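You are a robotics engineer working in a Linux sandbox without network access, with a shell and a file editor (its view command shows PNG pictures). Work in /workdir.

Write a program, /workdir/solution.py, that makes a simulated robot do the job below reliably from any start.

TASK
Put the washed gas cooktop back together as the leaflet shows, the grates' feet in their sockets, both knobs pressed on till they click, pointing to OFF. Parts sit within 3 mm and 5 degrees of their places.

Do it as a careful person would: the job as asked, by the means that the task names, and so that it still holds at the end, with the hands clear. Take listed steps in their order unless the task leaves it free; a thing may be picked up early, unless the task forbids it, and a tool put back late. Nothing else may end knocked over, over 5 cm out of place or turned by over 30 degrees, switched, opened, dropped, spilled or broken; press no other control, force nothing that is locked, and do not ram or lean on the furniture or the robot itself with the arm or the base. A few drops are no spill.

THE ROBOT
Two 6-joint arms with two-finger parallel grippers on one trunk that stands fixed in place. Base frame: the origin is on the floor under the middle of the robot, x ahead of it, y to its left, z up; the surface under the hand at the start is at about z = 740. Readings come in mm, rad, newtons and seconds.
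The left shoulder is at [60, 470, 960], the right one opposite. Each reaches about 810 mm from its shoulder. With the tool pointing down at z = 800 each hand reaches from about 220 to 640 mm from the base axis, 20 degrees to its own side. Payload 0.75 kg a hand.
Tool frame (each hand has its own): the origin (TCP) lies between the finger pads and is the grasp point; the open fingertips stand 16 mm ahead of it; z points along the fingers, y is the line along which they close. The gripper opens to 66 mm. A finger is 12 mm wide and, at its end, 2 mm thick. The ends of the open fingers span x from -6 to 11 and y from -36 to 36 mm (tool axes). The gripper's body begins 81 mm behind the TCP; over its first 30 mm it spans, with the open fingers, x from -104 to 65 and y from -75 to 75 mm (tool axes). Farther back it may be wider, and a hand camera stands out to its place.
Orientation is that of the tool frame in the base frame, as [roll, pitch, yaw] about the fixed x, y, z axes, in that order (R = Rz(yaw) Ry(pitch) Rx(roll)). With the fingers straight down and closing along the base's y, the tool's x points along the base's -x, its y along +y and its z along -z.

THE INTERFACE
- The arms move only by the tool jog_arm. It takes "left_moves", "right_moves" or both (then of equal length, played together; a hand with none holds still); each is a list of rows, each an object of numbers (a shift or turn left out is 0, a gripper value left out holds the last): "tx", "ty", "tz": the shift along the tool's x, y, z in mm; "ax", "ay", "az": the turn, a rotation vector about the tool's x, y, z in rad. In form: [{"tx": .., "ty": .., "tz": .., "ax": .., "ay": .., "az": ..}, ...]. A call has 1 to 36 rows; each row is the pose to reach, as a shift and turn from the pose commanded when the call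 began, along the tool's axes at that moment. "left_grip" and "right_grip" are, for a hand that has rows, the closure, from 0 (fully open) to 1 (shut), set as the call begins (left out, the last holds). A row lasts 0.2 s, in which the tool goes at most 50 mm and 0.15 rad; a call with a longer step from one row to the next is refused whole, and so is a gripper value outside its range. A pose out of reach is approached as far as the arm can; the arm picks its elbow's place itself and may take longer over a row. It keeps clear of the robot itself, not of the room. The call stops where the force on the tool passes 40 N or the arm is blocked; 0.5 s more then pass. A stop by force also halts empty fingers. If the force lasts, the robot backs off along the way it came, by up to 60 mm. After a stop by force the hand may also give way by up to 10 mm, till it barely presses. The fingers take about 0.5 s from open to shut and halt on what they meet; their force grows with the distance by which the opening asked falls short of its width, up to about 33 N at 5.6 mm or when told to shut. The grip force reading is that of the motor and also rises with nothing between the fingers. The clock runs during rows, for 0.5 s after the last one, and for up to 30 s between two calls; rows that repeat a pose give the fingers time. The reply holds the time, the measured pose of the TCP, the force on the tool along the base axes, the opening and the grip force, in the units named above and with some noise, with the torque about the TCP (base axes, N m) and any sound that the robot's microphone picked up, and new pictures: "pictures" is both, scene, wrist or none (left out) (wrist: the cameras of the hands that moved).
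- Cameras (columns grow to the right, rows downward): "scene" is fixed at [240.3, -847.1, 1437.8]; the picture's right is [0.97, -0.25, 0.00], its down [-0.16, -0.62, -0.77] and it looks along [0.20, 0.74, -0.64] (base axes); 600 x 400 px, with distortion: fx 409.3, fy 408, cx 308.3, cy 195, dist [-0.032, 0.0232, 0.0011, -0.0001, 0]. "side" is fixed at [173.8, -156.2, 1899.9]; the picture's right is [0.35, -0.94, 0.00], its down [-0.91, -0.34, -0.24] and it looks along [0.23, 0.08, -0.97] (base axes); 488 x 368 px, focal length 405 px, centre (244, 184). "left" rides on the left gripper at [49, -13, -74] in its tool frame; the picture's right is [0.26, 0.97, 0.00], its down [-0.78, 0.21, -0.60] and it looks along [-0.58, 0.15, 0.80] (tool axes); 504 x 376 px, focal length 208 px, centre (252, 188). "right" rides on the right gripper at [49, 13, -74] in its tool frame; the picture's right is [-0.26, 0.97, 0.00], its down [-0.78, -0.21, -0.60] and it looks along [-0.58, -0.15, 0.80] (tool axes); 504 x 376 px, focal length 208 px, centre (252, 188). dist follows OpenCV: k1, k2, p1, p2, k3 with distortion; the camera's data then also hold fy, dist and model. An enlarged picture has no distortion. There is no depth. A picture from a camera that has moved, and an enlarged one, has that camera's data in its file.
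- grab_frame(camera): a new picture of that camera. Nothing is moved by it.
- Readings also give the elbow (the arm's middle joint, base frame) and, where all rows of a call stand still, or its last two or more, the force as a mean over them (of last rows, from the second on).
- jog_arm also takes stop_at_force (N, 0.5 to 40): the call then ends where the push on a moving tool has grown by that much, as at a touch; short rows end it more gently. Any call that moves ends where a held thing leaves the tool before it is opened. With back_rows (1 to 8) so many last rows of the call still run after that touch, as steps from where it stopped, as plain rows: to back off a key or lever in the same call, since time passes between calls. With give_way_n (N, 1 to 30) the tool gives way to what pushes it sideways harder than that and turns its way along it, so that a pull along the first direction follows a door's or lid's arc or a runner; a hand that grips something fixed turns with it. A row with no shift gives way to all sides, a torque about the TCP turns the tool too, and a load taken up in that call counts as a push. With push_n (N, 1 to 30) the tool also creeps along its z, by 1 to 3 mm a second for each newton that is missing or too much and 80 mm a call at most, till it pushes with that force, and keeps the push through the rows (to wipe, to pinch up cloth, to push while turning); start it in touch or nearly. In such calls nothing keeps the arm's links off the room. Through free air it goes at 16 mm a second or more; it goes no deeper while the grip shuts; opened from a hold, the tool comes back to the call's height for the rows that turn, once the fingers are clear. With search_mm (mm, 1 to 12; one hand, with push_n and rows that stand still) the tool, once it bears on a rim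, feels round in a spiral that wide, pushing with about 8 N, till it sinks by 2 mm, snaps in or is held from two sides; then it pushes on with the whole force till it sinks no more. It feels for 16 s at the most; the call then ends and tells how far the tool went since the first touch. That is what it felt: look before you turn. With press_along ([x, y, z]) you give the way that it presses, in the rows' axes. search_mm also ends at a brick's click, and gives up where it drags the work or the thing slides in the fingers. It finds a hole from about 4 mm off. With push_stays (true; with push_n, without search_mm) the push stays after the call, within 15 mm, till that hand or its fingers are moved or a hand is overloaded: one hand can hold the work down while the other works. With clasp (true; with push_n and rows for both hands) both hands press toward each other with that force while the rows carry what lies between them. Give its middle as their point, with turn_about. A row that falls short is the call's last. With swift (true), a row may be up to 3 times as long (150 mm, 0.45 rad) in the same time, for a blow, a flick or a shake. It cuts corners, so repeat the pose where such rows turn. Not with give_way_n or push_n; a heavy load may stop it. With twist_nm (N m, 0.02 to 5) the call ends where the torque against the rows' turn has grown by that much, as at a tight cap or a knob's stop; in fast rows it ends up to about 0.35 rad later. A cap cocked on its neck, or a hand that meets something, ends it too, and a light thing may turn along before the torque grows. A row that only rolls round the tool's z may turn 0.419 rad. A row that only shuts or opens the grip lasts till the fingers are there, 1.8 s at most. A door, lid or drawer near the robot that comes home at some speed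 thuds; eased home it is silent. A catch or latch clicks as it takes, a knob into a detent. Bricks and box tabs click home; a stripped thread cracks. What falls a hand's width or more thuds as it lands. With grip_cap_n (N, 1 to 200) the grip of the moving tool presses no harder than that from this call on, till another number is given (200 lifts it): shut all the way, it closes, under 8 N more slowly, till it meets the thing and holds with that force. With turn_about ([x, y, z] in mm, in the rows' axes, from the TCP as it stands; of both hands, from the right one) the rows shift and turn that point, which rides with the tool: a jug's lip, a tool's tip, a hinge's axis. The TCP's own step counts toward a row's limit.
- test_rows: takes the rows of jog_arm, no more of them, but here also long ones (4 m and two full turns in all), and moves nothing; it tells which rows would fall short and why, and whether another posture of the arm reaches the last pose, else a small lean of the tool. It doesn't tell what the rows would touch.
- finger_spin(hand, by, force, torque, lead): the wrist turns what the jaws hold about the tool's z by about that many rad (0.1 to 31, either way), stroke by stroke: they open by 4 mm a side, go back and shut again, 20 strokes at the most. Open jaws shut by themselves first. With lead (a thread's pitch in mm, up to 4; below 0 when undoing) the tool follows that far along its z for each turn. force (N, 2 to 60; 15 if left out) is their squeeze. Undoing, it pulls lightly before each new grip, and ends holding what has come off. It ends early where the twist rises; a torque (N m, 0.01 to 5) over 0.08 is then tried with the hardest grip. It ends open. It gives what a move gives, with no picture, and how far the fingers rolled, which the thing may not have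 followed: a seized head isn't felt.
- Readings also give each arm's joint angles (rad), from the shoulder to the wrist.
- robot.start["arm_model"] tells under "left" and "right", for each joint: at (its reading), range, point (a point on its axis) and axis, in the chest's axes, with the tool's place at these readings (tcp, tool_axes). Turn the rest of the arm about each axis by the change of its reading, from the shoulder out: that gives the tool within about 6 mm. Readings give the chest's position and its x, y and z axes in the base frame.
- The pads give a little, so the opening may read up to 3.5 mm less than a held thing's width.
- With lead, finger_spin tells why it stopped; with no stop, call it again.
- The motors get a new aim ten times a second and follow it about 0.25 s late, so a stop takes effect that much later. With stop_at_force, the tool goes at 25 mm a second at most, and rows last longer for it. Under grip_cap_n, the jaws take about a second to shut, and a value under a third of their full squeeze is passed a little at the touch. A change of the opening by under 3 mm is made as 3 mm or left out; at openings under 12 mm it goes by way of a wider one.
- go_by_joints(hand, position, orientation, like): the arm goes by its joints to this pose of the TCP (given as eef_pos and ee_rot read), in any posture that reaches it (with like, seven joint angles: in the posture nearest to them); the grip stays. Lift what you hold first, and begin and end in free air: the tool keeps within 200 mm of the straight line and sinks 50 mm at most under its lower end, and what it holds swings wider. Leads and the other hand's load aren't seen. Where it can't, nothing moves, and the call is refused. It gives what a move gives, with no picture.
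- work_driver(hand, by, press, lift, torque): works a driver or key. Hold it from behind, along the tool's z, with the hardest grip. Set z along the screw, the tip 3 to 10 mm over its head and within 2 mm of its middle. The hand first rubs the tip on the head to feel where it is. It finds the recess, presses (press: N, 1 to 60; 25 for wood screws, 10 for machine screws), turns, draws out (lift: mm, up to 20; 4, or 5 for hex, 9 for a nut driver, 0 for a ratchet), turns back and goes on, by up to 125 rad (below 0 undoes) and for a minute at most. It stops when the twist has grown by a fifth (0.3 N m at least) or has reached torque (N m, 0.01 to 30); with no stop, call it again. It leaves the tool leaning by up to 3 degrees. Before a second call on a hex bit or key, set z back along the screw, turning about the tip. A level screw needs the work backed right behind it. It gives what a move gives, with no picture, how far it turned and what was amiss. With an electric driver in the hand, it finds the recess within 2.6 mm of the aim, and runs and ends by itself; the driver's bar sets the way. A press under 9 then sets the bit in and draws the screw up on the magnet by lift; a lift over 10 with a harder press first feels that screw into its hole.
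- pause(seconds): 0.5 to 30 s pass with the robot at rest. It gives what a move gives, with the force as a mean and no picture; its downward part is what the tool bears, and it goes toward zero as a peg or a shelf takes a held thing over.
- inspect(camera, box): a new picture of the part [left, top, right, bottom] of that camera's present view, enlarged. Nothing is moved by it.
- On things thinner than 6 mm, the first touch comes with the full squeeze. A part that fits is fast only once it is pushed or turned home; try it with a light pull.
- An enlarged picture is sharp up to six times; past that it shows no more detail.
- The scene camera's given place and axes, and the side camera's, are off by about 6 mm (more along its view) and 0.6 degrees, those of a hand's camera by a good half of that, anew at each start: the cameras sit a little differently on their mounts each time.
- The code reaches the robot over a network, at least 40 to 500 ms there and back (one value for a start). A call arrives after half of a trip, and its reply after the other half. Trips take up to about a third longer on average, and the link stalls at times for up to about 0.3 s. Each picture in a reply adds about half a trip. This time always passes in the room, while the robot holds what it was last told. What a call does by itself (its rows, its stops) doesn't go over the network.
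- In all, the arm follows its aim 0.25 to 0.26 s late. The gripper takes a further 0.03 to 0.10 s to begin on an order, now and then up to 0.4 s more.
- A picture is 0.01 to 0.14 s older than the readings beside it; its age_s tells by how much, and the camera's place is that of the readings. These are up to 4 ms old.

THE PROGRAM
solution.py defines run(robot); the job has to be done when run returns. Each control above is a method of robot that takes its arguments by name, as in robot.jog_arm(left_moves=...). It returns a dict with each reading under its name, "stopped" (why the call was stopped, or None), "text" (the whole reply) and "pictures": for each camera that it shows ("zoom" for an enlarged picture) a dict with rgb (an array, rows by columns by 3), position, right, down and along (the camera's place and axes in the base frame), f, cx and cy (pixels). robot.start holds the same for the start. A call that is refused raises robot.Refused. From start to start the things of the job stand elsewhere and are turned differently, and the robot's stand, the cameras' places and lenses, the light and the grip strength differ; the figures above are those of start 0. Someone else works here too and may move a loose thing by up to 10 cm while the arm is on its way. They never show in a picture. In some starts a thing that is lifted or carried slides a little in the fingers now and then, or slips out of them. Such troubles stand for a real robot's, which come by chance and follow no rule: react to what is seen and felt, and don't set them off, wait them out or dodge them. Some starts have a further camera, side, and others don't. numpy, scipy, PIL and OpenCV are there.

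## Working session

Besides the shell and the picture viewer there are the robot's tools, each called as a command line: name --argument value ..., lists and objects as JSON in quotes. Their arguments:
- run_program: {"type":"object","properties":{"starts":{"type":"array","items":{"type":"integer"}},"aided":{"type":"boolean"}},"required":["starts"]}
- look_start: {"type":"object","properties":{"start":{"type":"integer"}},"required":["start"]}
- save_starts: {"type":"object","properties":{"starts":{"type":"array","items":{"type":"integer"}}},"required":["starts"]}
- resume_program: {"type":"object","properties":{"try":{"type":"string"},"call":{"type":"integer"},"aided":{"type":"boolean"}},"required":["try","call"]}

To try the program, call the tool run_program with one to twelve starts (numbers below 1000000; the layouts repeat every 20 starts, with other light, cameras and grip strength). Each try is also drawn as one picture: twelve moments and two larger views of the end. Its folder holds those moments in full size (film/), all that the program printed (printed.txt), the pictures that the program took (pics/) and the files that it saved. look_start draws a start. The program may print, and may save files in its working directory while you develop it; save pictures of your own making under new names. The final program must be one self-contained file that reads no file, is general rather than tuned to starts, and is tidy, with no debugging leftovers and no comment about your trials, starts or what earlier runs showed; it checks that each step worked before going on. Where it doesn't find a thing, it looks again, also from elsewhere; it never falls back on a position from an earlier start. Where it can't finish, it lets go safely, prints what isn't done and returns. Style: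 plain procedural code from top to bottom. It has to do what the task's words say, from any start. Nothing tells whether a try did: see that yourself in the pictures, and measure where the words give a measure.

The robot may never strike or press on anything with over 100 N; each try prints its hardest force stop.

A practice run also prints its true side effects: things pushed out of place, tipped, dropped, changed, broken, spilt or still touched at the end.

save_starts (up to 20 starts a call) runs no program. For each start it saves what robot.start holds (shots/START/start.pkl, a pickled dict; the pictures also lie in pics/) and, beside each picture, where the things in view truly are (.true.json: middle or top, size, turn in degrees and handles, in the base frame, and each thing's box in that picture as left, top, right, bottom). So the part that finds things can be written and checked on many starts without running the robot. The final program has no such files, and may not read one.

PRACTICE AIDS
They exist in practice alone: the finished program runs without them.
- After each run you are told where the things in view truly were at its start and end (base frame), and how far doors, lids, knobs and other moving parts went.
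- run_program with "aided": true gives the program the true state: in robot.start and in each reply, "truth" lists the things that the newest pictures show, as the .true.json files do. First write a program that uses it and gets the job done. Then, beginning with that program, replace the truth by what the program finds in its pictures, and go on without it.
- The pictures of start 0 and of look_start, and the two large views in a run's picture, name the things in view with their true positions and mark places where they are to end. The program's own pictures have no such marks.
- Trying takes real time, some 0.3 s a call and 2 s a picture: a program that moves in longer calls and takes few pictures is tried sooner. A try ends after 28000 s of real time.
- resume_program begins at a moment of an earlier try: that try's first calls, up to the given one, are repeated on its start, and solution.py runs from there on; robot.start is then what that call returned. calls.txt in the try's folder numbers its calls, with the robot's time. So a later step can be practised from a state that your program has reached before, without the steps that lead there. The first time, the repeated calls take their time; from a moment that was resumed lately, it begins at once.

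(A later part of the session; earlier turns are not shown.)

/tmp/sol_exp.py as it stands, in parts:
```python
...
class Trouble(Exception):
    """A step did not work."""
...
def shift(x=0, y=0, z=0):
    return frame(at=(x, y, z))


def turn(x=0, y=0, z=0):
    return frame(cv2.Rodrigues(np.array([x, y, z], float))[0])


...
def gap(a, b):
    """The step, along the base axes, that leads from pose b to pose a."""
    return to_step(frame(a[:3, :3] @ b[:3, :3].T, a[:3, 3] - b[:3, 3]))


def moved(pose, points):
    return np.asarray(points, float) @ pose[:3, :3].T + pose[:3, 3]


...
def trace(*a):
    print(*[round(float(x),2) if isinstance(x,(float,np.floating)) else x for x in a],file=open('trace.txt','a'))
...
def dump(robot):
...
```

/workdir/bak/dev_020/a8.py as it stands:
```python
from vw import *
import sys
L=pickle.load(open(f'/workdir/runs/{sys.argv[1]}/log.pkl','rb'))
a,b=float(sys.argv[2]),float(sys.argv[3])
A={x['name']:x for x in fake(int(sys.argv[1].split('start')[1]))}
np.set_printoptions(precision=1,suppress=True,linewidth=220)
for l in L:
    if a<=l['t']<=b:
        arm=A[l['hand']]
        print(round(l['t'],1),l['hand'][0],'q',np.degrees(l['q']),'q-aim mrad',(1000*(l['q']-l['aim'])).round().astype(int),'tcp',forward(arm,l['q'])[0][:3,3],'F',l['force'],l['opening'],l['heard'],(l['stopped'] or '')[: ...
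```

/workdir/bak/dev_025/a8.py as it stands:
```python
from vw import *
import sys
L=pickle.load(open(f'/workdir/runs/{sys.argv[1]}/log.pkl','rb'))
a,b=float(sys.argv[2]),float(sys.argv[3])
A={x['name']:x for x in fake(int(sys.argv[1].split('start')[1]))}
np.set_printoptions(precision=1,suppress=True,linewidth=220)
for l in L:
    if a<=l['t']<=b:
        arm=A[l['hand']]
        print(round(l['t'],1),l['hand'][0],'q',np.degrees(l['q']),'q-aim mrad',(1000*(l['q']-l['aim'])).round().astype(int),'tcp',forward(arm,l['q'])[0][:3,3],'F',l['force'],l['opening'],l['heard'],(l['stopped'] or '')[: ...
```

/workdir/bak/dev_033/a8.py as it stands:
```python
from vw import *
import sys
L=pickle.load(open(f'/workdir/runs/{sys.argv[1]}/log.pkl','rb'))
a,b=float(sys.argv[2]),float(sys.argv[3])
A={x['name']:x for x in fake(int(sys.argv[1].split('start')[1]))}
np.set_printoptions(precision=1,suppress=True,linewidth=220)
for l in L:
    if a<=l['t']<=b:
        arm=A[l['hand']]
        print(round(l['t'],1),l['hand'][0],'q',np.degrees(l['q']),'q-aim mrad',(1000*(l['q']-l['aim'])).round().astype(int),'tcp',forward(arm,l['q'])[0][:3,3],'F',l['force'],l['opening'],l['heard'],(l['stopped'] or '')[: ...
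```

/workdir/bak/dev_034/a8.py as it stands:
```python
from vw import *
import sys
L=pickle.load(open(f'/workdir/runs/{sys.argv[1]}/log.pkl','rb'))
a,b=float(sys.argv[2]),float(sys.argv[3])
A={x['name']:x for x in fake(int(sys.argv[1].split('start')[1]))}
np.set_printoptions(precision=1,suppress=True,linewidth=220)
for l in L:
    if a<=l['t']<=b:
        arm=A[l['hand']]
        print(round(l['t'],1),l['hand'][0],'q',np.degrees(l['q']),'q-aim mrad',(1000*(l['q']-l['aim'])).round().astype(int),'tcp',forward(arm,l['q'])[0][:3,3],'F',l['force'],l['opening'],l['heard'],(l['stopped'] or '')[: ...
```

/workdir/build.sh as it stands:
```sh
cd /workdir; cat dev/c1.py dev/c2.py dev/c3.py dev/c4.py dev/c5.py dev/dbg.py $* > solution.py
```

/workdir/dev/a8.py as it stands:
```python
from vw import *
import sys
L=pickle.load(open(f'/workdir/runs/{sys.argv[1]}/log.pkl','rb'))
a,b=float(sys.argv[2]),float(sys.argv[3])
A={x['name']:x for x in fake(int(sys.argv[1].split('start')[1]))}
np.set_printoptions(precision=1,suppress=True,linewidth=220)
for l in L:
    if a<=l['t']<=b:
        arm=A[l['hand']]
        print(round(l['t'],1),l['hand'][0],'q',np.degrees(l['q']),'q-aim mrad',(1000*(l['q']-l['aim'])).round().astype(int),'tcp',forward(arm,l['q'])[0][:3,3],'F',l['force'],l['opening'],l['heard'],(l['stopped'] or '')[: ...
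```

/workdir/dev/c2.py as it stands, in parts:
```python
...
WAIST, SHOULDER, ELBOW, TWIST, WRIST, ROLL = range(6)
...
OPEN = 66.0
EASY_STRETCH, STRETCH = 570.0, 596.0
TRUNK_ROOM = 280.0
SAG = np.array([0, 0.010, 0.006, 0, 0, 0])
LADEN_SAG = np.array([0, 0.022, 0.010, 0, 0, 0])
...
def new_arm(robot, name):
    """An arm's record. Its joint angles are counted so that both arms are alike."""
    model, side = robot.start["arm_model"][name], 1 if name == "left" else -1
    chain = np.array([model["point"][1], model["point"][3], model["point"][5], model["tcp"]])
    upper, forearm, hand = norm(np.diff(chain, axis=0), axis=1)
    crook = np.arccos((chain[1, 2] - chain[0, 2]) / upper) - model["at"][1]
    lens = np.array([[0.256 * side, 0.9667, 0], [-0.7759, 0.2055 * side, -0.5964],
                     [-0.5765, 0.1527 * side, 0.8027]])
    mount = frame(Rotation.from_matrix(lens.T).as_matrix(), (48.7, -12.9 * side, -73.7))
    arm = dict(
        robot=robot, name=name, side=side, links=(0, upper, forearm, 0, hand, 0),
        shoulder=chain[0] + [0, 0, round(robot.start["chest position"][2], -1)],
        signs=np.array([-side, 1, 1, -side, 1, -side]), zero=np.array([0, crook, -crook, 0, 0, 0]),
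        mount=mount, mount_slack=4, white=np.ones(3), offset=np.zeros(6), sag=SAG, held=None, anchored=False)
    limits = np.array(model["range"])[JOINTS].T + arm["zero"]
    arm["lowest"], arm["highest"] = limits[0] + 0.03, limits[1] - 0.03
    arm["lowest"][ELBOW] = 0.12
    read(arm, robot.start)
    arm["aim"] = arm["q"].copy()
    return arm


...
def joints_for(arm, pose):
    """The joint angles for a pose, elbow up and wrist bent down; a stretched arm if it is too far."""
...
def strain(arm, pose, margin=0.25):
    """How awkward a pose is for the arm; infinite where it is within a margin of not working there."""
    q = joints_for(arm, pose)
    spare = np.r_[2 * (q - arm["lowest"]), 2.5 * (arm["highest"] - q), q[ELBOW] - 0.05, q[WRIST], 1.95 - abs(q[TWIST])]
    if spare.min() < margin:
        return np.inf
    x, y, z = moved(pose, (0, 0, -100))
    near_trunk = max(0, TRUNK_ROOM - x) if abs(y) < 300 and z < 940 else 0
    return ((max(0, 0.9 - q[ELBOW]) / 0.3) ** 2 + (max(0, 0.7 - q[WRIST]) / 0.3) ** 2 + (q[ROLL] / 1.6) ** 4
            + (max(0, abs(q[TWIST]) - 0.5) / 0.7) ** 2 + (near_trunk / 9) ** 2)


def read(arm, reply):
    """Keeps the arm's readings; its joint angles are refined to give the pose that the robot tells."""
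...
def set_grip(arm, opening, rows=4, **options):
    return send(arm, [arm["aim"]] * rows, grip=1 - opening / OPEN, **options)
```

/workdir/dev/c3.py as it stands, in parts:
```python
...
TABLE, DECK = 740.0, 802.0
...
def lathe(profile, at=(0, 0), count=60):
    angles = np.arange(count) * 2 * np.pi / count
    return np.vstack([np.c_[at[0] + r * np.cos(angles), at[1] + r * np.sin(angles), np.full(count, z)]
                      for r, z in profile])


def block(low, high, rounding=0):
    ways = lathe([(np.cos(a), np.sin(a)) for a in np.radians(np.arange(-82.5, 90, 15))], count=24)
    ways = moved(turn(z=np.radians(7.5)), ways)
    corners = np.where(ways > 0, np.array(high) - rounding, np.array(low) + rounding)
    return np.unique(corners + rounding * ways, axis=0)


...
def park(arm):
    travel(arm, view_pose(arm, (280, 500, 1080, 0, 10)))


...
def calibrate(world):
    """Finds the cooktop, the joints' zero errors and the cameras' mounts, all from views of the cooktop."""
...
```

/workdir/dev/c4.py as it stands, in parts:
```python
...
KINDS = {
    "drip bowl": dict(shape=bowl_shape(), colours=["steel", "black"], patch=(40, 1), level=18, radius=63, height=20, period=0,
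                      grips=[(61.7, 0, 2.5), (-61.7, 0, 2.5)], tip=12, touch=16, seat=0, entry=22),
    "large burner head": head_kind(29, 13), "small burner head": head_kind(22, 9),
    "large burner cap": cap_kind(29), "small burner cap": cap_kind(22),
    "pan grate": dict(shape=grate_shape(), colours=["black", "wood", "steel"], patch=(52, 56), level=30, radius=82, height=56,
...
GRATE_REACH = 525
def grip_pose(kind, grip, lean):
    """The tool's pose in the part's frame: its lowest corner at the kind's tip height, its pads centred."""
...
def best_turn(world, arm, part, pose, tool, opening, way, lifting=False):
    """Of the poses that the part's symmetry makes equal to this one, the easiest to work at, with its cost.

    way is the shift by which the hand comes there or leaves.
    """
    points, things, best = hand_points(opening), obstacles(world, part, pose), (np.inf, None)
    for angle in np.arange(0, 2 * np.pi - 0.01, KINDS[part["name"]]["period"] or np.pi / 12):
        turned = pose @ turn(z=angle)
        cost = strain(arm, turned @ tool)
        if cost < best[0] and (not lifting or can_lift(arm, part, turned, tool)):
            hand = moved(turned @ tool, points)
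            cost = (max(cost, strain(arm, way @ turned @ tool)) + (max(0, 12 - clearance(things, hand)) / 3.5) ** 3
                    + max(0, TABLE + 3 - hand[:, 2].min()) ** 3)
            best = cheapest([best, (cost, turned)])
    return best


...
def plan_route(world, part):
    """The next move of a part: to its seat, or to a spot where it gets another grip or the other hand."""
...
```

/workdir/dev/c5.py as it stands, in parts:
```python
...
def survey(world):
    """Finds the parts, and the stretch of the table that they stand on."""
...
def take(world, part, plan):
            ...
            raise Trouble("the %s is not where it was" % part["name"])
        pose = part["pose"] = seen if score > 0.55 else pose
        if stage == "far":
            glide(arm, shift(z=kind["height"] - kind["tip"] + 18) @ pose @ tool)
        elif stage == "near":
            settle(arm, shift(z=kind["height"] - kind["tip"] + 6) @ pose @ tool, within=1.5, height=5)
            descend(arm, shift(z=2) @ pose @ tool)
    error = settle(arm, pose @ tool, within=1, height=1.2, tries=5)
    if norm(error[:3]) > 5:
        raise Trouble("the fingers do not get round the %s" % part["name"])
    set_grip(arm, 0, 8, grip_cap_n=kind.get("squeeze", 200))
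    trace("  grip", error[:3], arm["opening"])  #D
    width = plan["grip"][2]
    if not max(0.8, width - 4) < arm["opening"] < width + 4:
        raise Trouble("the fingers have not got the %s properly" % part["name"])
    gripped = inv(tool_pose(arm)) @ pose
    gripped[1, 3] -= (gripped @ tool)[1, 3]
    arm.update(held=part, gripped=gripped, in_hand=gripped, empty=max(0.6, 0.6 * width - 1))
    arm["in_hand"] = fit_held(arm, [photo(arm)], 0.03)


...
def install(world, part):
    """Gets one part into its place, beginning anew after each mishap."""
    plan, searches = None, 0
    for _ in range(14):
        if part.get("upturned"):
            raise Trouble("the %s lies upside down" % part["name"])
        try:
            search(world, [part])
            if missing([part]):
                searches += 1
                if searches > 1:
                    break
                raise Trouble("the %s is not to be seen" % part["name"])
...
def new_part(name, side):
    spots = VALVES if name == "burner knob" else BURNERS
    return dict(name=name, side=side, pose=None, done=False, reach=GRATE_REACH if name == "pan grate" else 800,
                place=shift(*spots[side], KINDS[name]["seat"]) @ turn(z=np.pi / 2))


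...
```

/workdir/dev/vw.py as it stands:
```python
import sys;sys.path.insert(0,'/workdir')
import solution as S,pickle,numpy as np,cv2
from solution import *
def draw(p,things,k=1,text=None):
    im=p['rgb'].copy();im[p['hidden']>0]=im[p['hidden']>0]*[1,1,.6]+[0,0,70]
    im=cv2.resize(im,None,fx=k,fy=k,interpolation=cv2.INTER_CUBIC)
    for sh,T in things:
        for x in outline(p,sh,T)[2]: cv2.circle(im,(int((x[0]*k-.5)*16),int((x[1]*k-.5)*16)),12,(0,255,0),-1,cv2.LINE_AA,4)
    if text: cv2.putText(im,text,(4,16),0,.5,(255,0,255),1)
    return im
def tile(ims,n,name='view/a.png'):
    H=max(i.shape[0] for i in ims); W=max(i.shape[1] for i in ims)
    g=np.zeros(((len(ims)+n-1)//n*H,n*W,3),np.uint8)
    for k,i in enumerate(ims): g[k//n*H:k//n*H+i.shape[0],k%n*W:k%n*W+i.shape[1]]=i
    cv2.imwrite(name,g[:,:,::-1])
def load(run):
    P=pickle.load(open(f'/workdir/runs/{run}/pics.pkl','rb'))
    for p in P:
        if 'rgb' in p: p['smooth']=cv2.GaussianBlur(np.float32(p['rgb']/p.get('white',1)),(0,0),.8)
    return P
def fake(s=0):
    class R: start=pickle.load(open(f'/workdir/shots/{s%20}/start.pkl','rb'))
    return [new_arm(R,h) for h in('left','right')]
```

```bash
cd /workdir && for r in 027 032 033; do python3 dev/st.py $r | grep cap | cut -c1-200; done; grep -v "seen\|top" runs/036_start86/trace.txt | awk '/^small burner cap/{f=1} /^pan grate/{f=0} f' | cut -c1-150
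```

```text
40 small burner cap r r c2 l18 seat t590 tries 3 look [0.62, 0.62, 0.46] held 0.52
42 large burner cap l l c4 l26 seat t587 look [0.84, 0.73, 0.61] held 0.51
42 small burner cap r r c0 l10 seat t672 look [0.98, 0.06] TROUBLE the small burner cap is not where it was 689.7
66 small burner cap r l c3 l26 seat t623 placed [0.3, 0.39, 0.48]
44 large burner cap l l c1 l10 seat t603 look [0.97, 0.85, 0.66]
44 small burner cap r r c3 l22 seat t696 look [0.94, 0.95, 0.69]
60 large burner cap l l c0 l14 seat t608 look [0.82, 0.82, 0.64]
60 small burner cap r r c2 l22 seat t693 look [0.84, 0.86, 0.66]
62 large burner cap l l c3 l26 seat t592 look [0.82, 0.76, 0.58] held 0.53
64 large burner cap l l c1 l10 seat t668 look [0.89, 0.77, 0.65]
71 large burner cap l l c2 l22 seat t630 look [0.79, 0.75, 0.49]
74 large burner cap l l c2 l22 seat t633 ! 674 ['heard: thud'] stopped in row 6 (left hand): the held thing lef TROUBLE the large burner cap has slipped out of the fingers 674.1
74 large burner cap l l c2 l22 seat t690 look [0.79, 0.76, 0.6] held 0.52
76 large burner cap l l c1 l18 seat t561 tries 2
77 small burner cap r r c1 l22 seat t555 look [0.96, 0.95, 0.68]
small burner cap right left 2.72 26.0 (0, 0, 44) seat t 671.3
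    look 0.97 [ 1.   1.  -0.6] [ 0.  -0.1 -0. ]
    look 0.97 [ 0.1 -0.   0.4] [0.1 0.1 0. ]
    look 0.84 [-0.1 -0.1  0.2] [-0.  -0.1 -0. ]
  grip [ 0.2 -0.8  0.8] 43.2
    held 0.95 0.96 43.2
  lift 57.93 [  0.9  39.6  13.5  -7.  -11.5   5.8]
    held 0.95 0.96 43.2
    held 0.91 0.93 43.2
  at [-21.2  -2.6  87.4] [-0.2  0.4 -0.4] [-9.4  7.9 -3. ]
    held 0.96 0.94 43.2
  at [-9.4 -0.1 33.5] [-0.3  1.  -0.2] [-9.1  6.9 -1.1]
    held 0.87 0.59 43.2
  at [-0.  -0.1 11. ] [ 0.1 -0.2  0.1] [-6.4  5.7 -0.5]
    held 0.04 0.88 [ 0.2 -0.2 -0.6] [-0.9 -6.4  0.5] 43.2
    held 0.09 0.62 [-0.7 -0.   0.2] [-0.5 -5.   0.3] 43.2
  at [-1.4 -0.  21.9] [ 0.6 -4.5 -0.2] [-1.1  0.5 -4.9]
    held 0.96 0.96 43.2
  at [-6.1 -0.9 35.1] [ 0.6 -3.2 -0.3] [ 0.3  2.  -5.2]
    held 0.93 0.55 43.2
  at [-0.2  0.5 11.7] [ 0.1 -1.1 -0. ] [ 0.3 -0.1  0.5]
    held 0.11 0.72 [-0.5 -0.3 -1.3] [-1.2 -6.2  0.6] 43.2
    held 0.18 0.5 43.2
  at [-5.3  0.3 11.6] [0.  1.2 0.2] [ 2.1 -2.3 -5.2]
    held 0.32 0.77 [-4.5 -0.  -1.9] [  0.  -18.    0.3] 42.8
    held 0.29 0.79 [-4.5 -0.  -1.9] [  0.2 -18.2   0.1] 42.8
TROUBLE the small burner cap has turned too far in the fingers 824.0
    held 1.0 1.0 42.8
  at [ 2.8 -0.7 93.5] [-0.  -0.2 -0.1] [ 0.3 -0.1  2.3]
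    held 0.95 0.95 42.8
  at [ 3.4 -1.3 32.9] [-0.  -0.3  0.1] [-1.4  0.1  1.6]
    held 0.95 0.93 42.8
  at [-0.1 -0.4  6.7] [-0.1 -0.2  0.1] [ 1.2 -1.   1.6]
    held 0.95 0.93 42.8
  at [ 0.4 -0.   0.5] [-0.   0.1  0.1] [-2.2  1.6  2. ]
small burner cap right left 3.98 26.0 (0, 0, 44) seat t 866.7
  anchor False [ 1.8  0.   4.5  1.6  1.7 -4.7]
    look 0.98 [-0.6  0.6 -0.6] [-0.  -0.1  0. ]
    look 0.99 [-0.4  0.   0.7] [0.1 0.1 0. ]
    look 0.91 [ 0.3 -0.1  0. ] [0. 0. 0.]
  grip [-0.1  0.7 -0.1] 43.2
    held 0.09 0.91 [-1.  -0.2  0.4] [ 0.2 -0.6 -0.1] 43.2
  lift 56.45 [ 1.5 43.5 10.6 -3.9 -5.5  3.5]
    held 0.93 0.95 43.2
    held 0.91 0.93 43.2
  at [-22.3  -3.4  86.9] [-0.1  0.6 -0.2] [-9.9  8.2 -2.1]
    held 0.98 0.76 43.2
  at [-9.  -1.1 31.6] [-0.2  1.   0.1] [-9.1  7.9 -1.7]
    held 0.91 0.56 43.2
  at [-0.2  0.5 11.7] [ 0.  -0.4 -0. ] [-2.5  1.4  1.1]
    held 0.65 0.78 43.2
  at [ 0.2 -0.   0.2] [-0.1  0.1 -0. ] [-3.8  4.   2. ]
  placed 0.95 [ 0.7 -0.2 -0.3] [ 0.2 -0.4 -0. ]
    underside 0.97 0.0
```

```bash
cd /workdir && python3 - <<'E'
import sys,glob,pickle,numpy as np
m=[]
for r in sorted(glob.glob('runs/03[2356]*')):
    L=pickle.load(open(r+'/log.pkl','rb'))
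    k=max(L,key=lambda l:l['q'][2])
    if k['q'][2]>2.3: m.append((r[5:],round(k['t']),np.degrees(k['q']).round().astype(int).tolist(),k['held']))
for x in m: print(*x)
E
```

```text
032_start44 1108 [3, 24, 132, 1, 21, -20] None
032_start51 927 [9, 22, 135, 2, 22, -74] None
033_start64 1114 [3, 24, 132, 0, 21, -19] None
033_start71 991 [10, 22, 136, 2, 22, -73] None
033_start72 540 [1, 21, 138, -6, 18, 40] None
033_start75 845 [-8, 21, 138, 1, 21, -122] None
036_start84 1095 [3, 24, 132, 0, 21, -17] None
036_start91 967 [9, 22, 136, 4, 23, -76] None
036_start92 692 [-16, -4, 145, 26, 33, 122] None
```

```bash
cd /workdir && python3 - <<'E'
p='dev/c2.py'; s=open(p).read()
s=s.replace('''EASY_STRETCH, STRETCH = 570.0, 596.0
''','''EASY_STRETCH, STRETCH = 570.0, 596.0
FOLDED = np.radians(146)
''')
s=s.replace('''    spare = np.r_[2 * (q - arm["lowest"]), 2.5 * (arm["highest"] - q), q[ELBOW] - 0.05, q[WRIST], 1.95 - abs(q[TWIST])]
''','''    unfolded = FOLDED - (q - arm["offset"])[ELBOW]
    spare = np.r_[2 * (q - arm["lowest"]), 2.5 * (arm["highest"] - q), q[ELBOW] - 0.05, 2.5 * unfolded,
                  q[WRIST], 1.95 - abs(q[TWIST])]
''')
s=s.replace('''+ (near_trunk / 9) ** 2)''','''+ (near_trunk / 9) ** 2 + (max(0, 0.2 - unfolded) / 0.04) ** 2)''')
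open(p,'w').write(s)
p='dev/c4.py'; s=open(p).read()
s=s.replace('''                    + max(0, TABLE + 3 - hand[:, 2].min()) ** 3)
''','''                    + max(0, TABLE + 3 - hand[:, 2].min()) ** 3)
            cost += 10 * sum(norm(gap(turned @ tool, failed) / np.repeat([40, 0.35], 3)) < 1 for failed in part["failed"])
''')
open(p,'w').write(s)
p='dev/c5.py'; s=open(p).read()
s=s.replace('''    if norm(error[:3]) > 5:
        raise Trouble("the fingers do not get round the %s" % part["name"])
    set_grip(arm, 0, 8, grip_cap_n=kind.get("squeeze", 200))
    trace("  grip", error[:3], arm["opening"])  #D
    width = plan["grip"][2]
    if not max(0.8, width - 4) < arm["opening"] < width + 4:
        raise Trouble("the fingers have not got the %s properly" % part["name"])
''','''    there, width = norm(error[:3]) < 5, plan["grip"][2]
    if there:
        set_grip(arm, 0, 8, grip_cap_n=kind.get("squeeze", 200))
    trace("  grip", error[:3], arm["opening"])  #D
    if not there or not max(0.8, width - 4) < arm["opening"] < width + 4:
        part["failed"].append(pose @ tool)
        raise Trouble("the fingers do not get round the %s" % part["name"])
''')
s=s.replace('''    return dict(name=name, side=side, pose=None, done=False, reach=GRATE_REACH if name == "pan grate" else 800,
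                place=shift(*spots[side], KINDS[name]["seat"]) @ turn(z=np.pi / 2))''','''    return dict(name=name, side=side, place=shift(*spots[side], KINDS[name]["seat"]) @ turn(z=np.pi / 2), pose=None,
                done=False, upturned=False, failed=[], reach=GRATE_REACH if name == "pan grate" else 800)''')
s=s.replace('''if part.get("upturned"):''','''if part["upturned"]:''')
open(p,'w').write(s)
E
sh build.sh; cat > dev/a40.py <<'E'
from vw import *
import time
S.trace=lambda *a:None
P=load('036_start92')
L=[p for p in P if p['tag']=='lying'][0]; V=[p for p in P if p['tag']=='survey'][-1]
W=dict(arms=fake(92),cooktop=V['cooktop'],parts=[dict(q,failed=[]) for q in V['parts']])
corners=[moved(W['cooktop'],block((-200,-125,0),(200,125,0)))]+[moved(q['pose'],lathe([(KINDS[q['name']]['radius'],0)])) for q in W['parts'] if q['pose'] is not None]
W['table']=cv2.convexHull(np.float32(np.vstack(corners)[:,:2]))
part=[q for q in W['parts'] if q['name']=='small burner head'][0]
for k in range(6):
    part['pose']=L['found']; t=time.time()
    try: pl=plan_route(W,part)
    except Trouble as e: print(e); break
    T=pl['start']@pl['tool']; a=pl['arm']
    print(round(pl['cost']),pl['how'],a['name'],round(np.degrees(pl['lean'])),np.degrees(joints_for(a,T)),np.degrees(joints_for(a,pl['end']@pl['tool'])),pl['end'][:3,3],round(time.time()-t,1))
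    part['failed'].append(T)
E
python3 dev/a40.py
```

```text
24 set down left 42 [ -7.5  21.9 139.1  13.   22.4 139.7] [-71.8  67.7  54.8  46.6  27.2 -66.3] [ 326.2 -128.4  740. ] 2.1
34 set down left 42 [ -7.5  21.9 139.1  13.   22.4 139.7] [-71.8  67.7  54.8  46.6  27.2 -66.3] [ 326.2 -128.4  740. ] 2.4
44 set down left 42 [ -7.5  21.9 139.1  13.   22.4 139.7] [-71.8  67.7  54.8  46.6  27.2 -66.3] [ 326.2 -128.4  740. ] 2.5
54 set down left 42 [ -7.5  21.9 139.1  13.   22.4 139.7] [-71.8  67.7  54.8  46.6  27.2 -66.3] [ 326.2 -128.4  740. ] 2.6
64 set down left 42 [ -7.5  21.9 139.1  13.   22.4 139.7] [-71.8  67.7  54.8  46.6  27.2 -66.3] [ 326.2 -128.4  740. ] 3.1
74 set down left 42 [ -7.5  21.9 139.1  13.   22.4 139.7] [-71.8  67.7  54.8  46.6  27.2 -66.3] [ 326.2 -128.4  740. ] 3.1
```

```bash
cd /workdir && cat >> dev/a40.py <<'E'
part['failed']=[]; part['pose']=L['found']; kind=KINDS[part['name']]; a=W['arms'][0]
print(L['found'][:3,2]*100)
for lean in np.radians(np.arange(2,70,4)):
    tool=grip_pose(kind,kind['grips'][0],lean)
    c,T=best_turn(W,a,part,L['found'],tool,61,shift(z=25),True)
    print(round(np.degrees(lean)),round(c,1),None if T is None else np.degrees(joints_for(a,T@tool)))
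E
python3 dev/a40.py | tail -18
```

```text
[-59.8 -30.3  74.2]
2 inf None
6 inf None
10 inf None
14 inf None
18 inf None
22 inf None
26 inf None
30 1606.3 [-33.1  30.  139.5  58.2  37.1 109.3]
34 626.0 [-25.6  26.6 138.7  47.6  32.4 113.8]
38 98.5 [-17.1  23.8 138.6  33.7  27.1 122.7]
42 10.4 [ -7.5  21.9 139.1  13.   22.4 139.7]
46 8.2 [ -5.8  23.2 136.6   7.1  26.6 146.8]
50 12.0 [ -4.3  24.9 134.1   3.2  30.9 151.8]
54 33.6 [ -2.9  26.8 131.6   0.4  35.  155.5]
58 110.1 [ -1.7  29.  129.1  -1.7  39.  158.3]
62 365.9 [ -0.7  31.3 126.8  -3.3  42.7 160.6]
66 1301.2 [  0.2  34.  124.8  -4.6  45.9 162.4]
```

```bash
cd /workdir && python3 - <<'E'
p='dev/c4.py'; s=open(p).read()
s=s.replace('''            cost += 10 * sum(norm(gap(turned @ tool, failed) / np.repeat([40, 0.35], 3)) < 1 for failed in part["failed"])
''','''            for failed in part["failed"]:
                cost += 15 * max(0, 1 - norm(gap(turned @ tool, failed) / np.repeat([40, 0.35], 3)))
''')
open(p,'w').write(s)
import pickle
st=pickle.load(open('shots/12/start.pkl','rb'))
import json
open('dev/e13.py','w').write('''

ARM_MODEL=%r
DONE=3
def run(robot):
    robot.start.setdefault("arm_model",ARM_MODEL)
    world = dict(robot=robot, arms=[new_arm(robot, name) for name in ("left", "right")], busy=None)
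    world["parts"] = [new_part(name.format(size), side)
                      for name in ("drip bowl", "{} burner head", "{} burner cap", "pan grate", "burner knob")
                      for size, side in (("large", "left"), ("small", "right"))]
    for arm in world["arms"]:
        set_grip(arm,OPEN); park(arm)
    calibrate(world)
    for p in world["parts"][:DONE]: p.update(done=True,pose=world["cooktop"]@p["place"])
    world["parts"][DONE]["last"]=np.array([278,468,742.])
    survey(world)
    try: install(world,world["parts"][DONE])
    except Trouble as t: print(t)
    dump(robot)
'''%json.loads(json.dumps(st['arm_model'],default=lambda x:x.tolist())))
E
sh build.sh dev/e13.py; awk '$0~/ 47[0-9]\.| 48[0-9]\./' runs/036_start92/calls.txt | cut -c1-110 | head; grep -n "" runs/036_start92/calls.txt | sed -n '1,3p' | cut -c1-150
```

```text
166 471.2 s jog_arm
167 472.4 s jog_arm
168 474.0 s jog_arm
169 476.8 s jog_arm
170 479.5 s jog_arm
171 480.5 s go_by_joints
172 482.9 s jog_arm
173 483.9 s jog_arm
174 487.5 s jog_arm
175 488.6 s jog_arm
1:1 6.9 s jog_arm
2:2 8.0 s go_by_joints
3:3 14.0 s jog_arm
```

resume_program --try "036_start92" --call 171 --aided true

```text
start 92: the program ran to its end; ended at 857 s after 143 calls; force stops 0; side effects: none; picture: runs/037_start92/film.png
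truly, at the start (base frame, mm): gas cooktop middle [514.0, 2.0, 782.0], turned -87.0 degrees; drip bowl middle [348.0, 335.0, 750.0], turned 89.0 degrees; large burner head middle [297.0, -171.0, 753.0], turned -87.0 degrees; large burner cap middle [298.0, 88.0, 747.0], turned -72.0 degrees; pan grate middle [569.0, 425.0, 768.0], turned 112.0 degrees; drip bowl middle [363.0, -357.0, 750.0], turned 176.0 degrees; small burner head middle [282.0, 469.0, 753.0], turned -75.0 degrees; small burner cap middle [295.0, 8.0, 747.0], turned 9.0 degrees; pan grate middle [557.0, -332.0, 768.0], turned -102.0 degrees; burner knob middle [373.0, 455.0, 753.0], turned 8.0 degrees; burner knob middle [393.0, -478.0, 753.0], turned 83.0 degrees
truly, at the end (base frame, mm): gas cooktop middle [514.0, 2.0, 782.0], turned -87.0 degrees; drip bowl middle [527.0, 104.0, 812.0], turned 166.0 degrees; large burner head middle [526.0, 103.0, 825.0], turned -74.0 degrees; large burner cap middle [298.0, 88.0, 747.0], turned -72.0 degrees; pan grate middle [569.0, 425.0, 768.0], turned 112.0 degrees; drip bowl middle [537.0, -97.0, 812.0], turned -63.0 degrees; small burner head middle [537.0, -97.0, 825.0], turned 52.0 degrees; small burner cap middle [295.0, 8.0, 747.0], turned 9.0 degrees; pan grate middle [557.0, -332.0, 768.0], turned -102.0 degrees; burner knob middle [373.0, 455.0, 753.0], turned 8.0 degrees; burner knob middle [393.0, -478.0, 753.0], turned 83.0 degrees; leaflet middle [800.0, 9.0, 873.0], turned -92.0 degrees
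Trying again: the fingers do not get round the small burner head.
```

```bash
cd /workdir && grep -v "seen\|top\|held" runs/037_start92/trace.txt | cut -c1-150
```

```text
  anchor False [-1.6 -5.   9.1 -0.  -0.7 -2.3]
  anchor False [ 5.8  2.4  5.6 -2.9 -8.1  9.7]
fingers 1.0 [-3.8  0.3  5.7]
fingers 1.0 [ 1.7  0.3 -1.6]
calibrated 10 [-0.8 -0.1  0.4  1.6 -0.3 -2.7] [ 0.1  0.2 -0.1 -0.6  1.2 -0.5] [499.5   1.1] -86.99 1.01
    lying small burner head [100. 100. 100.] [278.1 468.2 745.4] 44.24 ['brass', 'brass', 'brass']
small burner head right left 25.35 42.0 (0, 0, 44) set down t 631.8
    look 1.0 [-0.6 -0.4 -2.7] [0.8 1.  1.1]
    look 1.0 [-0.8 -0.2  0.2] [-0.5  0.8 -0.1]
    look 0.98 [0.4 0.2 0.9] [0.1 0.  0.1]
  grip [  1.5  -0.3 -21.4] 60.6
TROUBLE the fingers do not get round the small burner head 678.8
small burner head right left 36.46 46.0 (0, 0, 44) set down t 684.7
  anchor False [ -0.9 -17.3  -8.5  -9.9  10.6   7.8]
    look 1.0 [-0.4 -0.3 -1.7] [0.  0.1 0.1]
    look 1.0 [-0.2  0.1  0.8] [-0.1  0.2  0.1]
    look 0.82 [-0.3  0.4  1.3] [-0.1  0.5  0.1]
  grip [ 0.8  0.  -0.2] 42.8
  lift 60.7 [-0.5 22.1 12.1  0.4 -4.8  3.5]
  at [-0.6  1.5 91.4] [0.1 0.3 0.5] [ 1.4 -2.1  0.6]
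  at [-0.6  0.1 28. ] [-0.1  0.7  0.2] [ 0.5 -2.8  0.2]
  at [-0.   0.8  8.3] [ 0.1  0.2 -0.1] [-1.   2.5 -0.1]
  at [-0.2 -0.8 -0.4] [-0.4  0.  -0.2] [ 0.9 -1.5  0.4]
small burner head right right 1.04 18.0 (0, 0, 44) seat t 766.6
    look 0.97 [-1.6  0.5 -1.4] [ 0.  0. -0.]
    look 0.99 [-0.2  0.2  0.5] [ 0.1  0.1 -0. ]
    look 0.94 [-0.3  0.3  0.3] [ 0.1 -0.1 -0. ]
  grip [-0.3 -0.3 -0.1] 43.0
  lift 48.94 [ 0.6 56.1 12.9 -7.   0.9  6.9]
  at [-2.  -0.2 87.1] [ 0.1  0.4 -0.1] [-8.7 -7.5 -3.2]
  at [-0.5  0.3 44.1] [ 0.1 -0.1  0. ] [1.  0.6 1.7]
  at [-0.7  0.2 21. ] [-0.2  0.3 -0.5] [-0.5  0.8  0.5]
  at [ 0.  -0.  -0.5] [ 0.2 -0.   0.1] [-0.9  0.   1.1]
  placed 0.92 [-0.1 -0.5 -1.7] [0.1 0.3 0. ]
END bowlL(-1.2,0.3,0,-0) headL(-0.2,-0.7,0,-0) capL(2.8,-229.2,-92,-0) grateL(-319.5,59.1,-62,19) bowlR(0.1,-0.2,0,0) headR(0.1,-0.2,0,0) capL(82.5,-2
```

```bash
cd /workdir && python3 dev/a8.py 037_start92 676 679 | cut -c1-200; python3 dev/a8.py 037_start92 700 716 | cut -c1-200
```

```text
676.8 l q [ -8.5  16.1 138.6  11.4  29.5 141.1] q-aim mrad [  0 -60 -16 -42  80  47] tcp [260.9 459.7 784.3] F [-0.2 -0.8  3. ] 60.6 [] 
677.8 l q [ -8.5  16.1 138.6  11.4  29.5 141.1] q-aim mrad [  0 -60 -16 -41  80  47] tcp [260.9 459.8 784.3] F [-0.4  0.2  2.5] 60.6 [] 
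678.8 l q [ -8.5  16.1 138.6  11.5  29.5 141.1] q-aim mrad [  0 -60 -16 -41  80  47] tcp [260.9 459.8 784.2] F [-0.5 -0.5  2.3] 60.6 [] 
703.0 l q [ -6.5  17.7 135.8   6.2  34.  147.5] q-aim mrad [-2  4 -1  0  4  2] tcp [261.  459.3 785. ] F [ 0.4 -0.6  3. ] 60.6 [] 
706.2 l q [ -6.6  20.  135.9   6.8  31.  146.8] q-aim mrad [ 0  4 -3 -4  2  8] tcp [263.4 458.8 775.4] F [0.4 0.1 2.9] 60.6 [] 
709.4 l q [ -6.6  22.4 136.2   7.8  28.5 145.4] q-aim mrad [ 1  4 -2 -2  1  3] tcp [261.9 459.6 765.4] F [ 0.5 -0.4  0.6] 60.6 [] 
710.4 l q [ -6.6  22.4 136.3   7.8  28.5 145.4] q-aim mrad [ 1  3 -2 -2  1  2] tcp [261.7 459.6 765.4] F [ 0.1 -0.3  1.2] 60.6 [] 
713.9 l q [ -6.6  22.9 136.2   7.7  28.6 145.8] q-aim mrad [ 0  1  3 -2  0  5] tcp [260.5 459.8 763.7] F [-0.8 -0.3  1.1] 60.6 [] 
```

```bash
cd /workdir && sed -i 's|(max(0, 0.2 - unfolded) / 0.04) \*\* 2|(max(0, 0.22 - unfolded) / 0.035) ** 2|' dev/c2.py && sh build.sh && python3 dev/a40.py | head -2 && cp -r dev bak/dev_038
```

```text
27 set down left 46 [ -5.8  23.2 136.6   7.1  26.6 146.8] [-66.7  59.1  61.   56.2  44.9 -91.1] [406.7 -39.1 802. ] 2.4
41 set down left 42 [ -7.5  21.9 139.1  13.   22.4 139.7] [-71.8  67.7  54.8  46.6  27.2 -66.3] [ 326.2 -128.4  740. ] 2.6
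```

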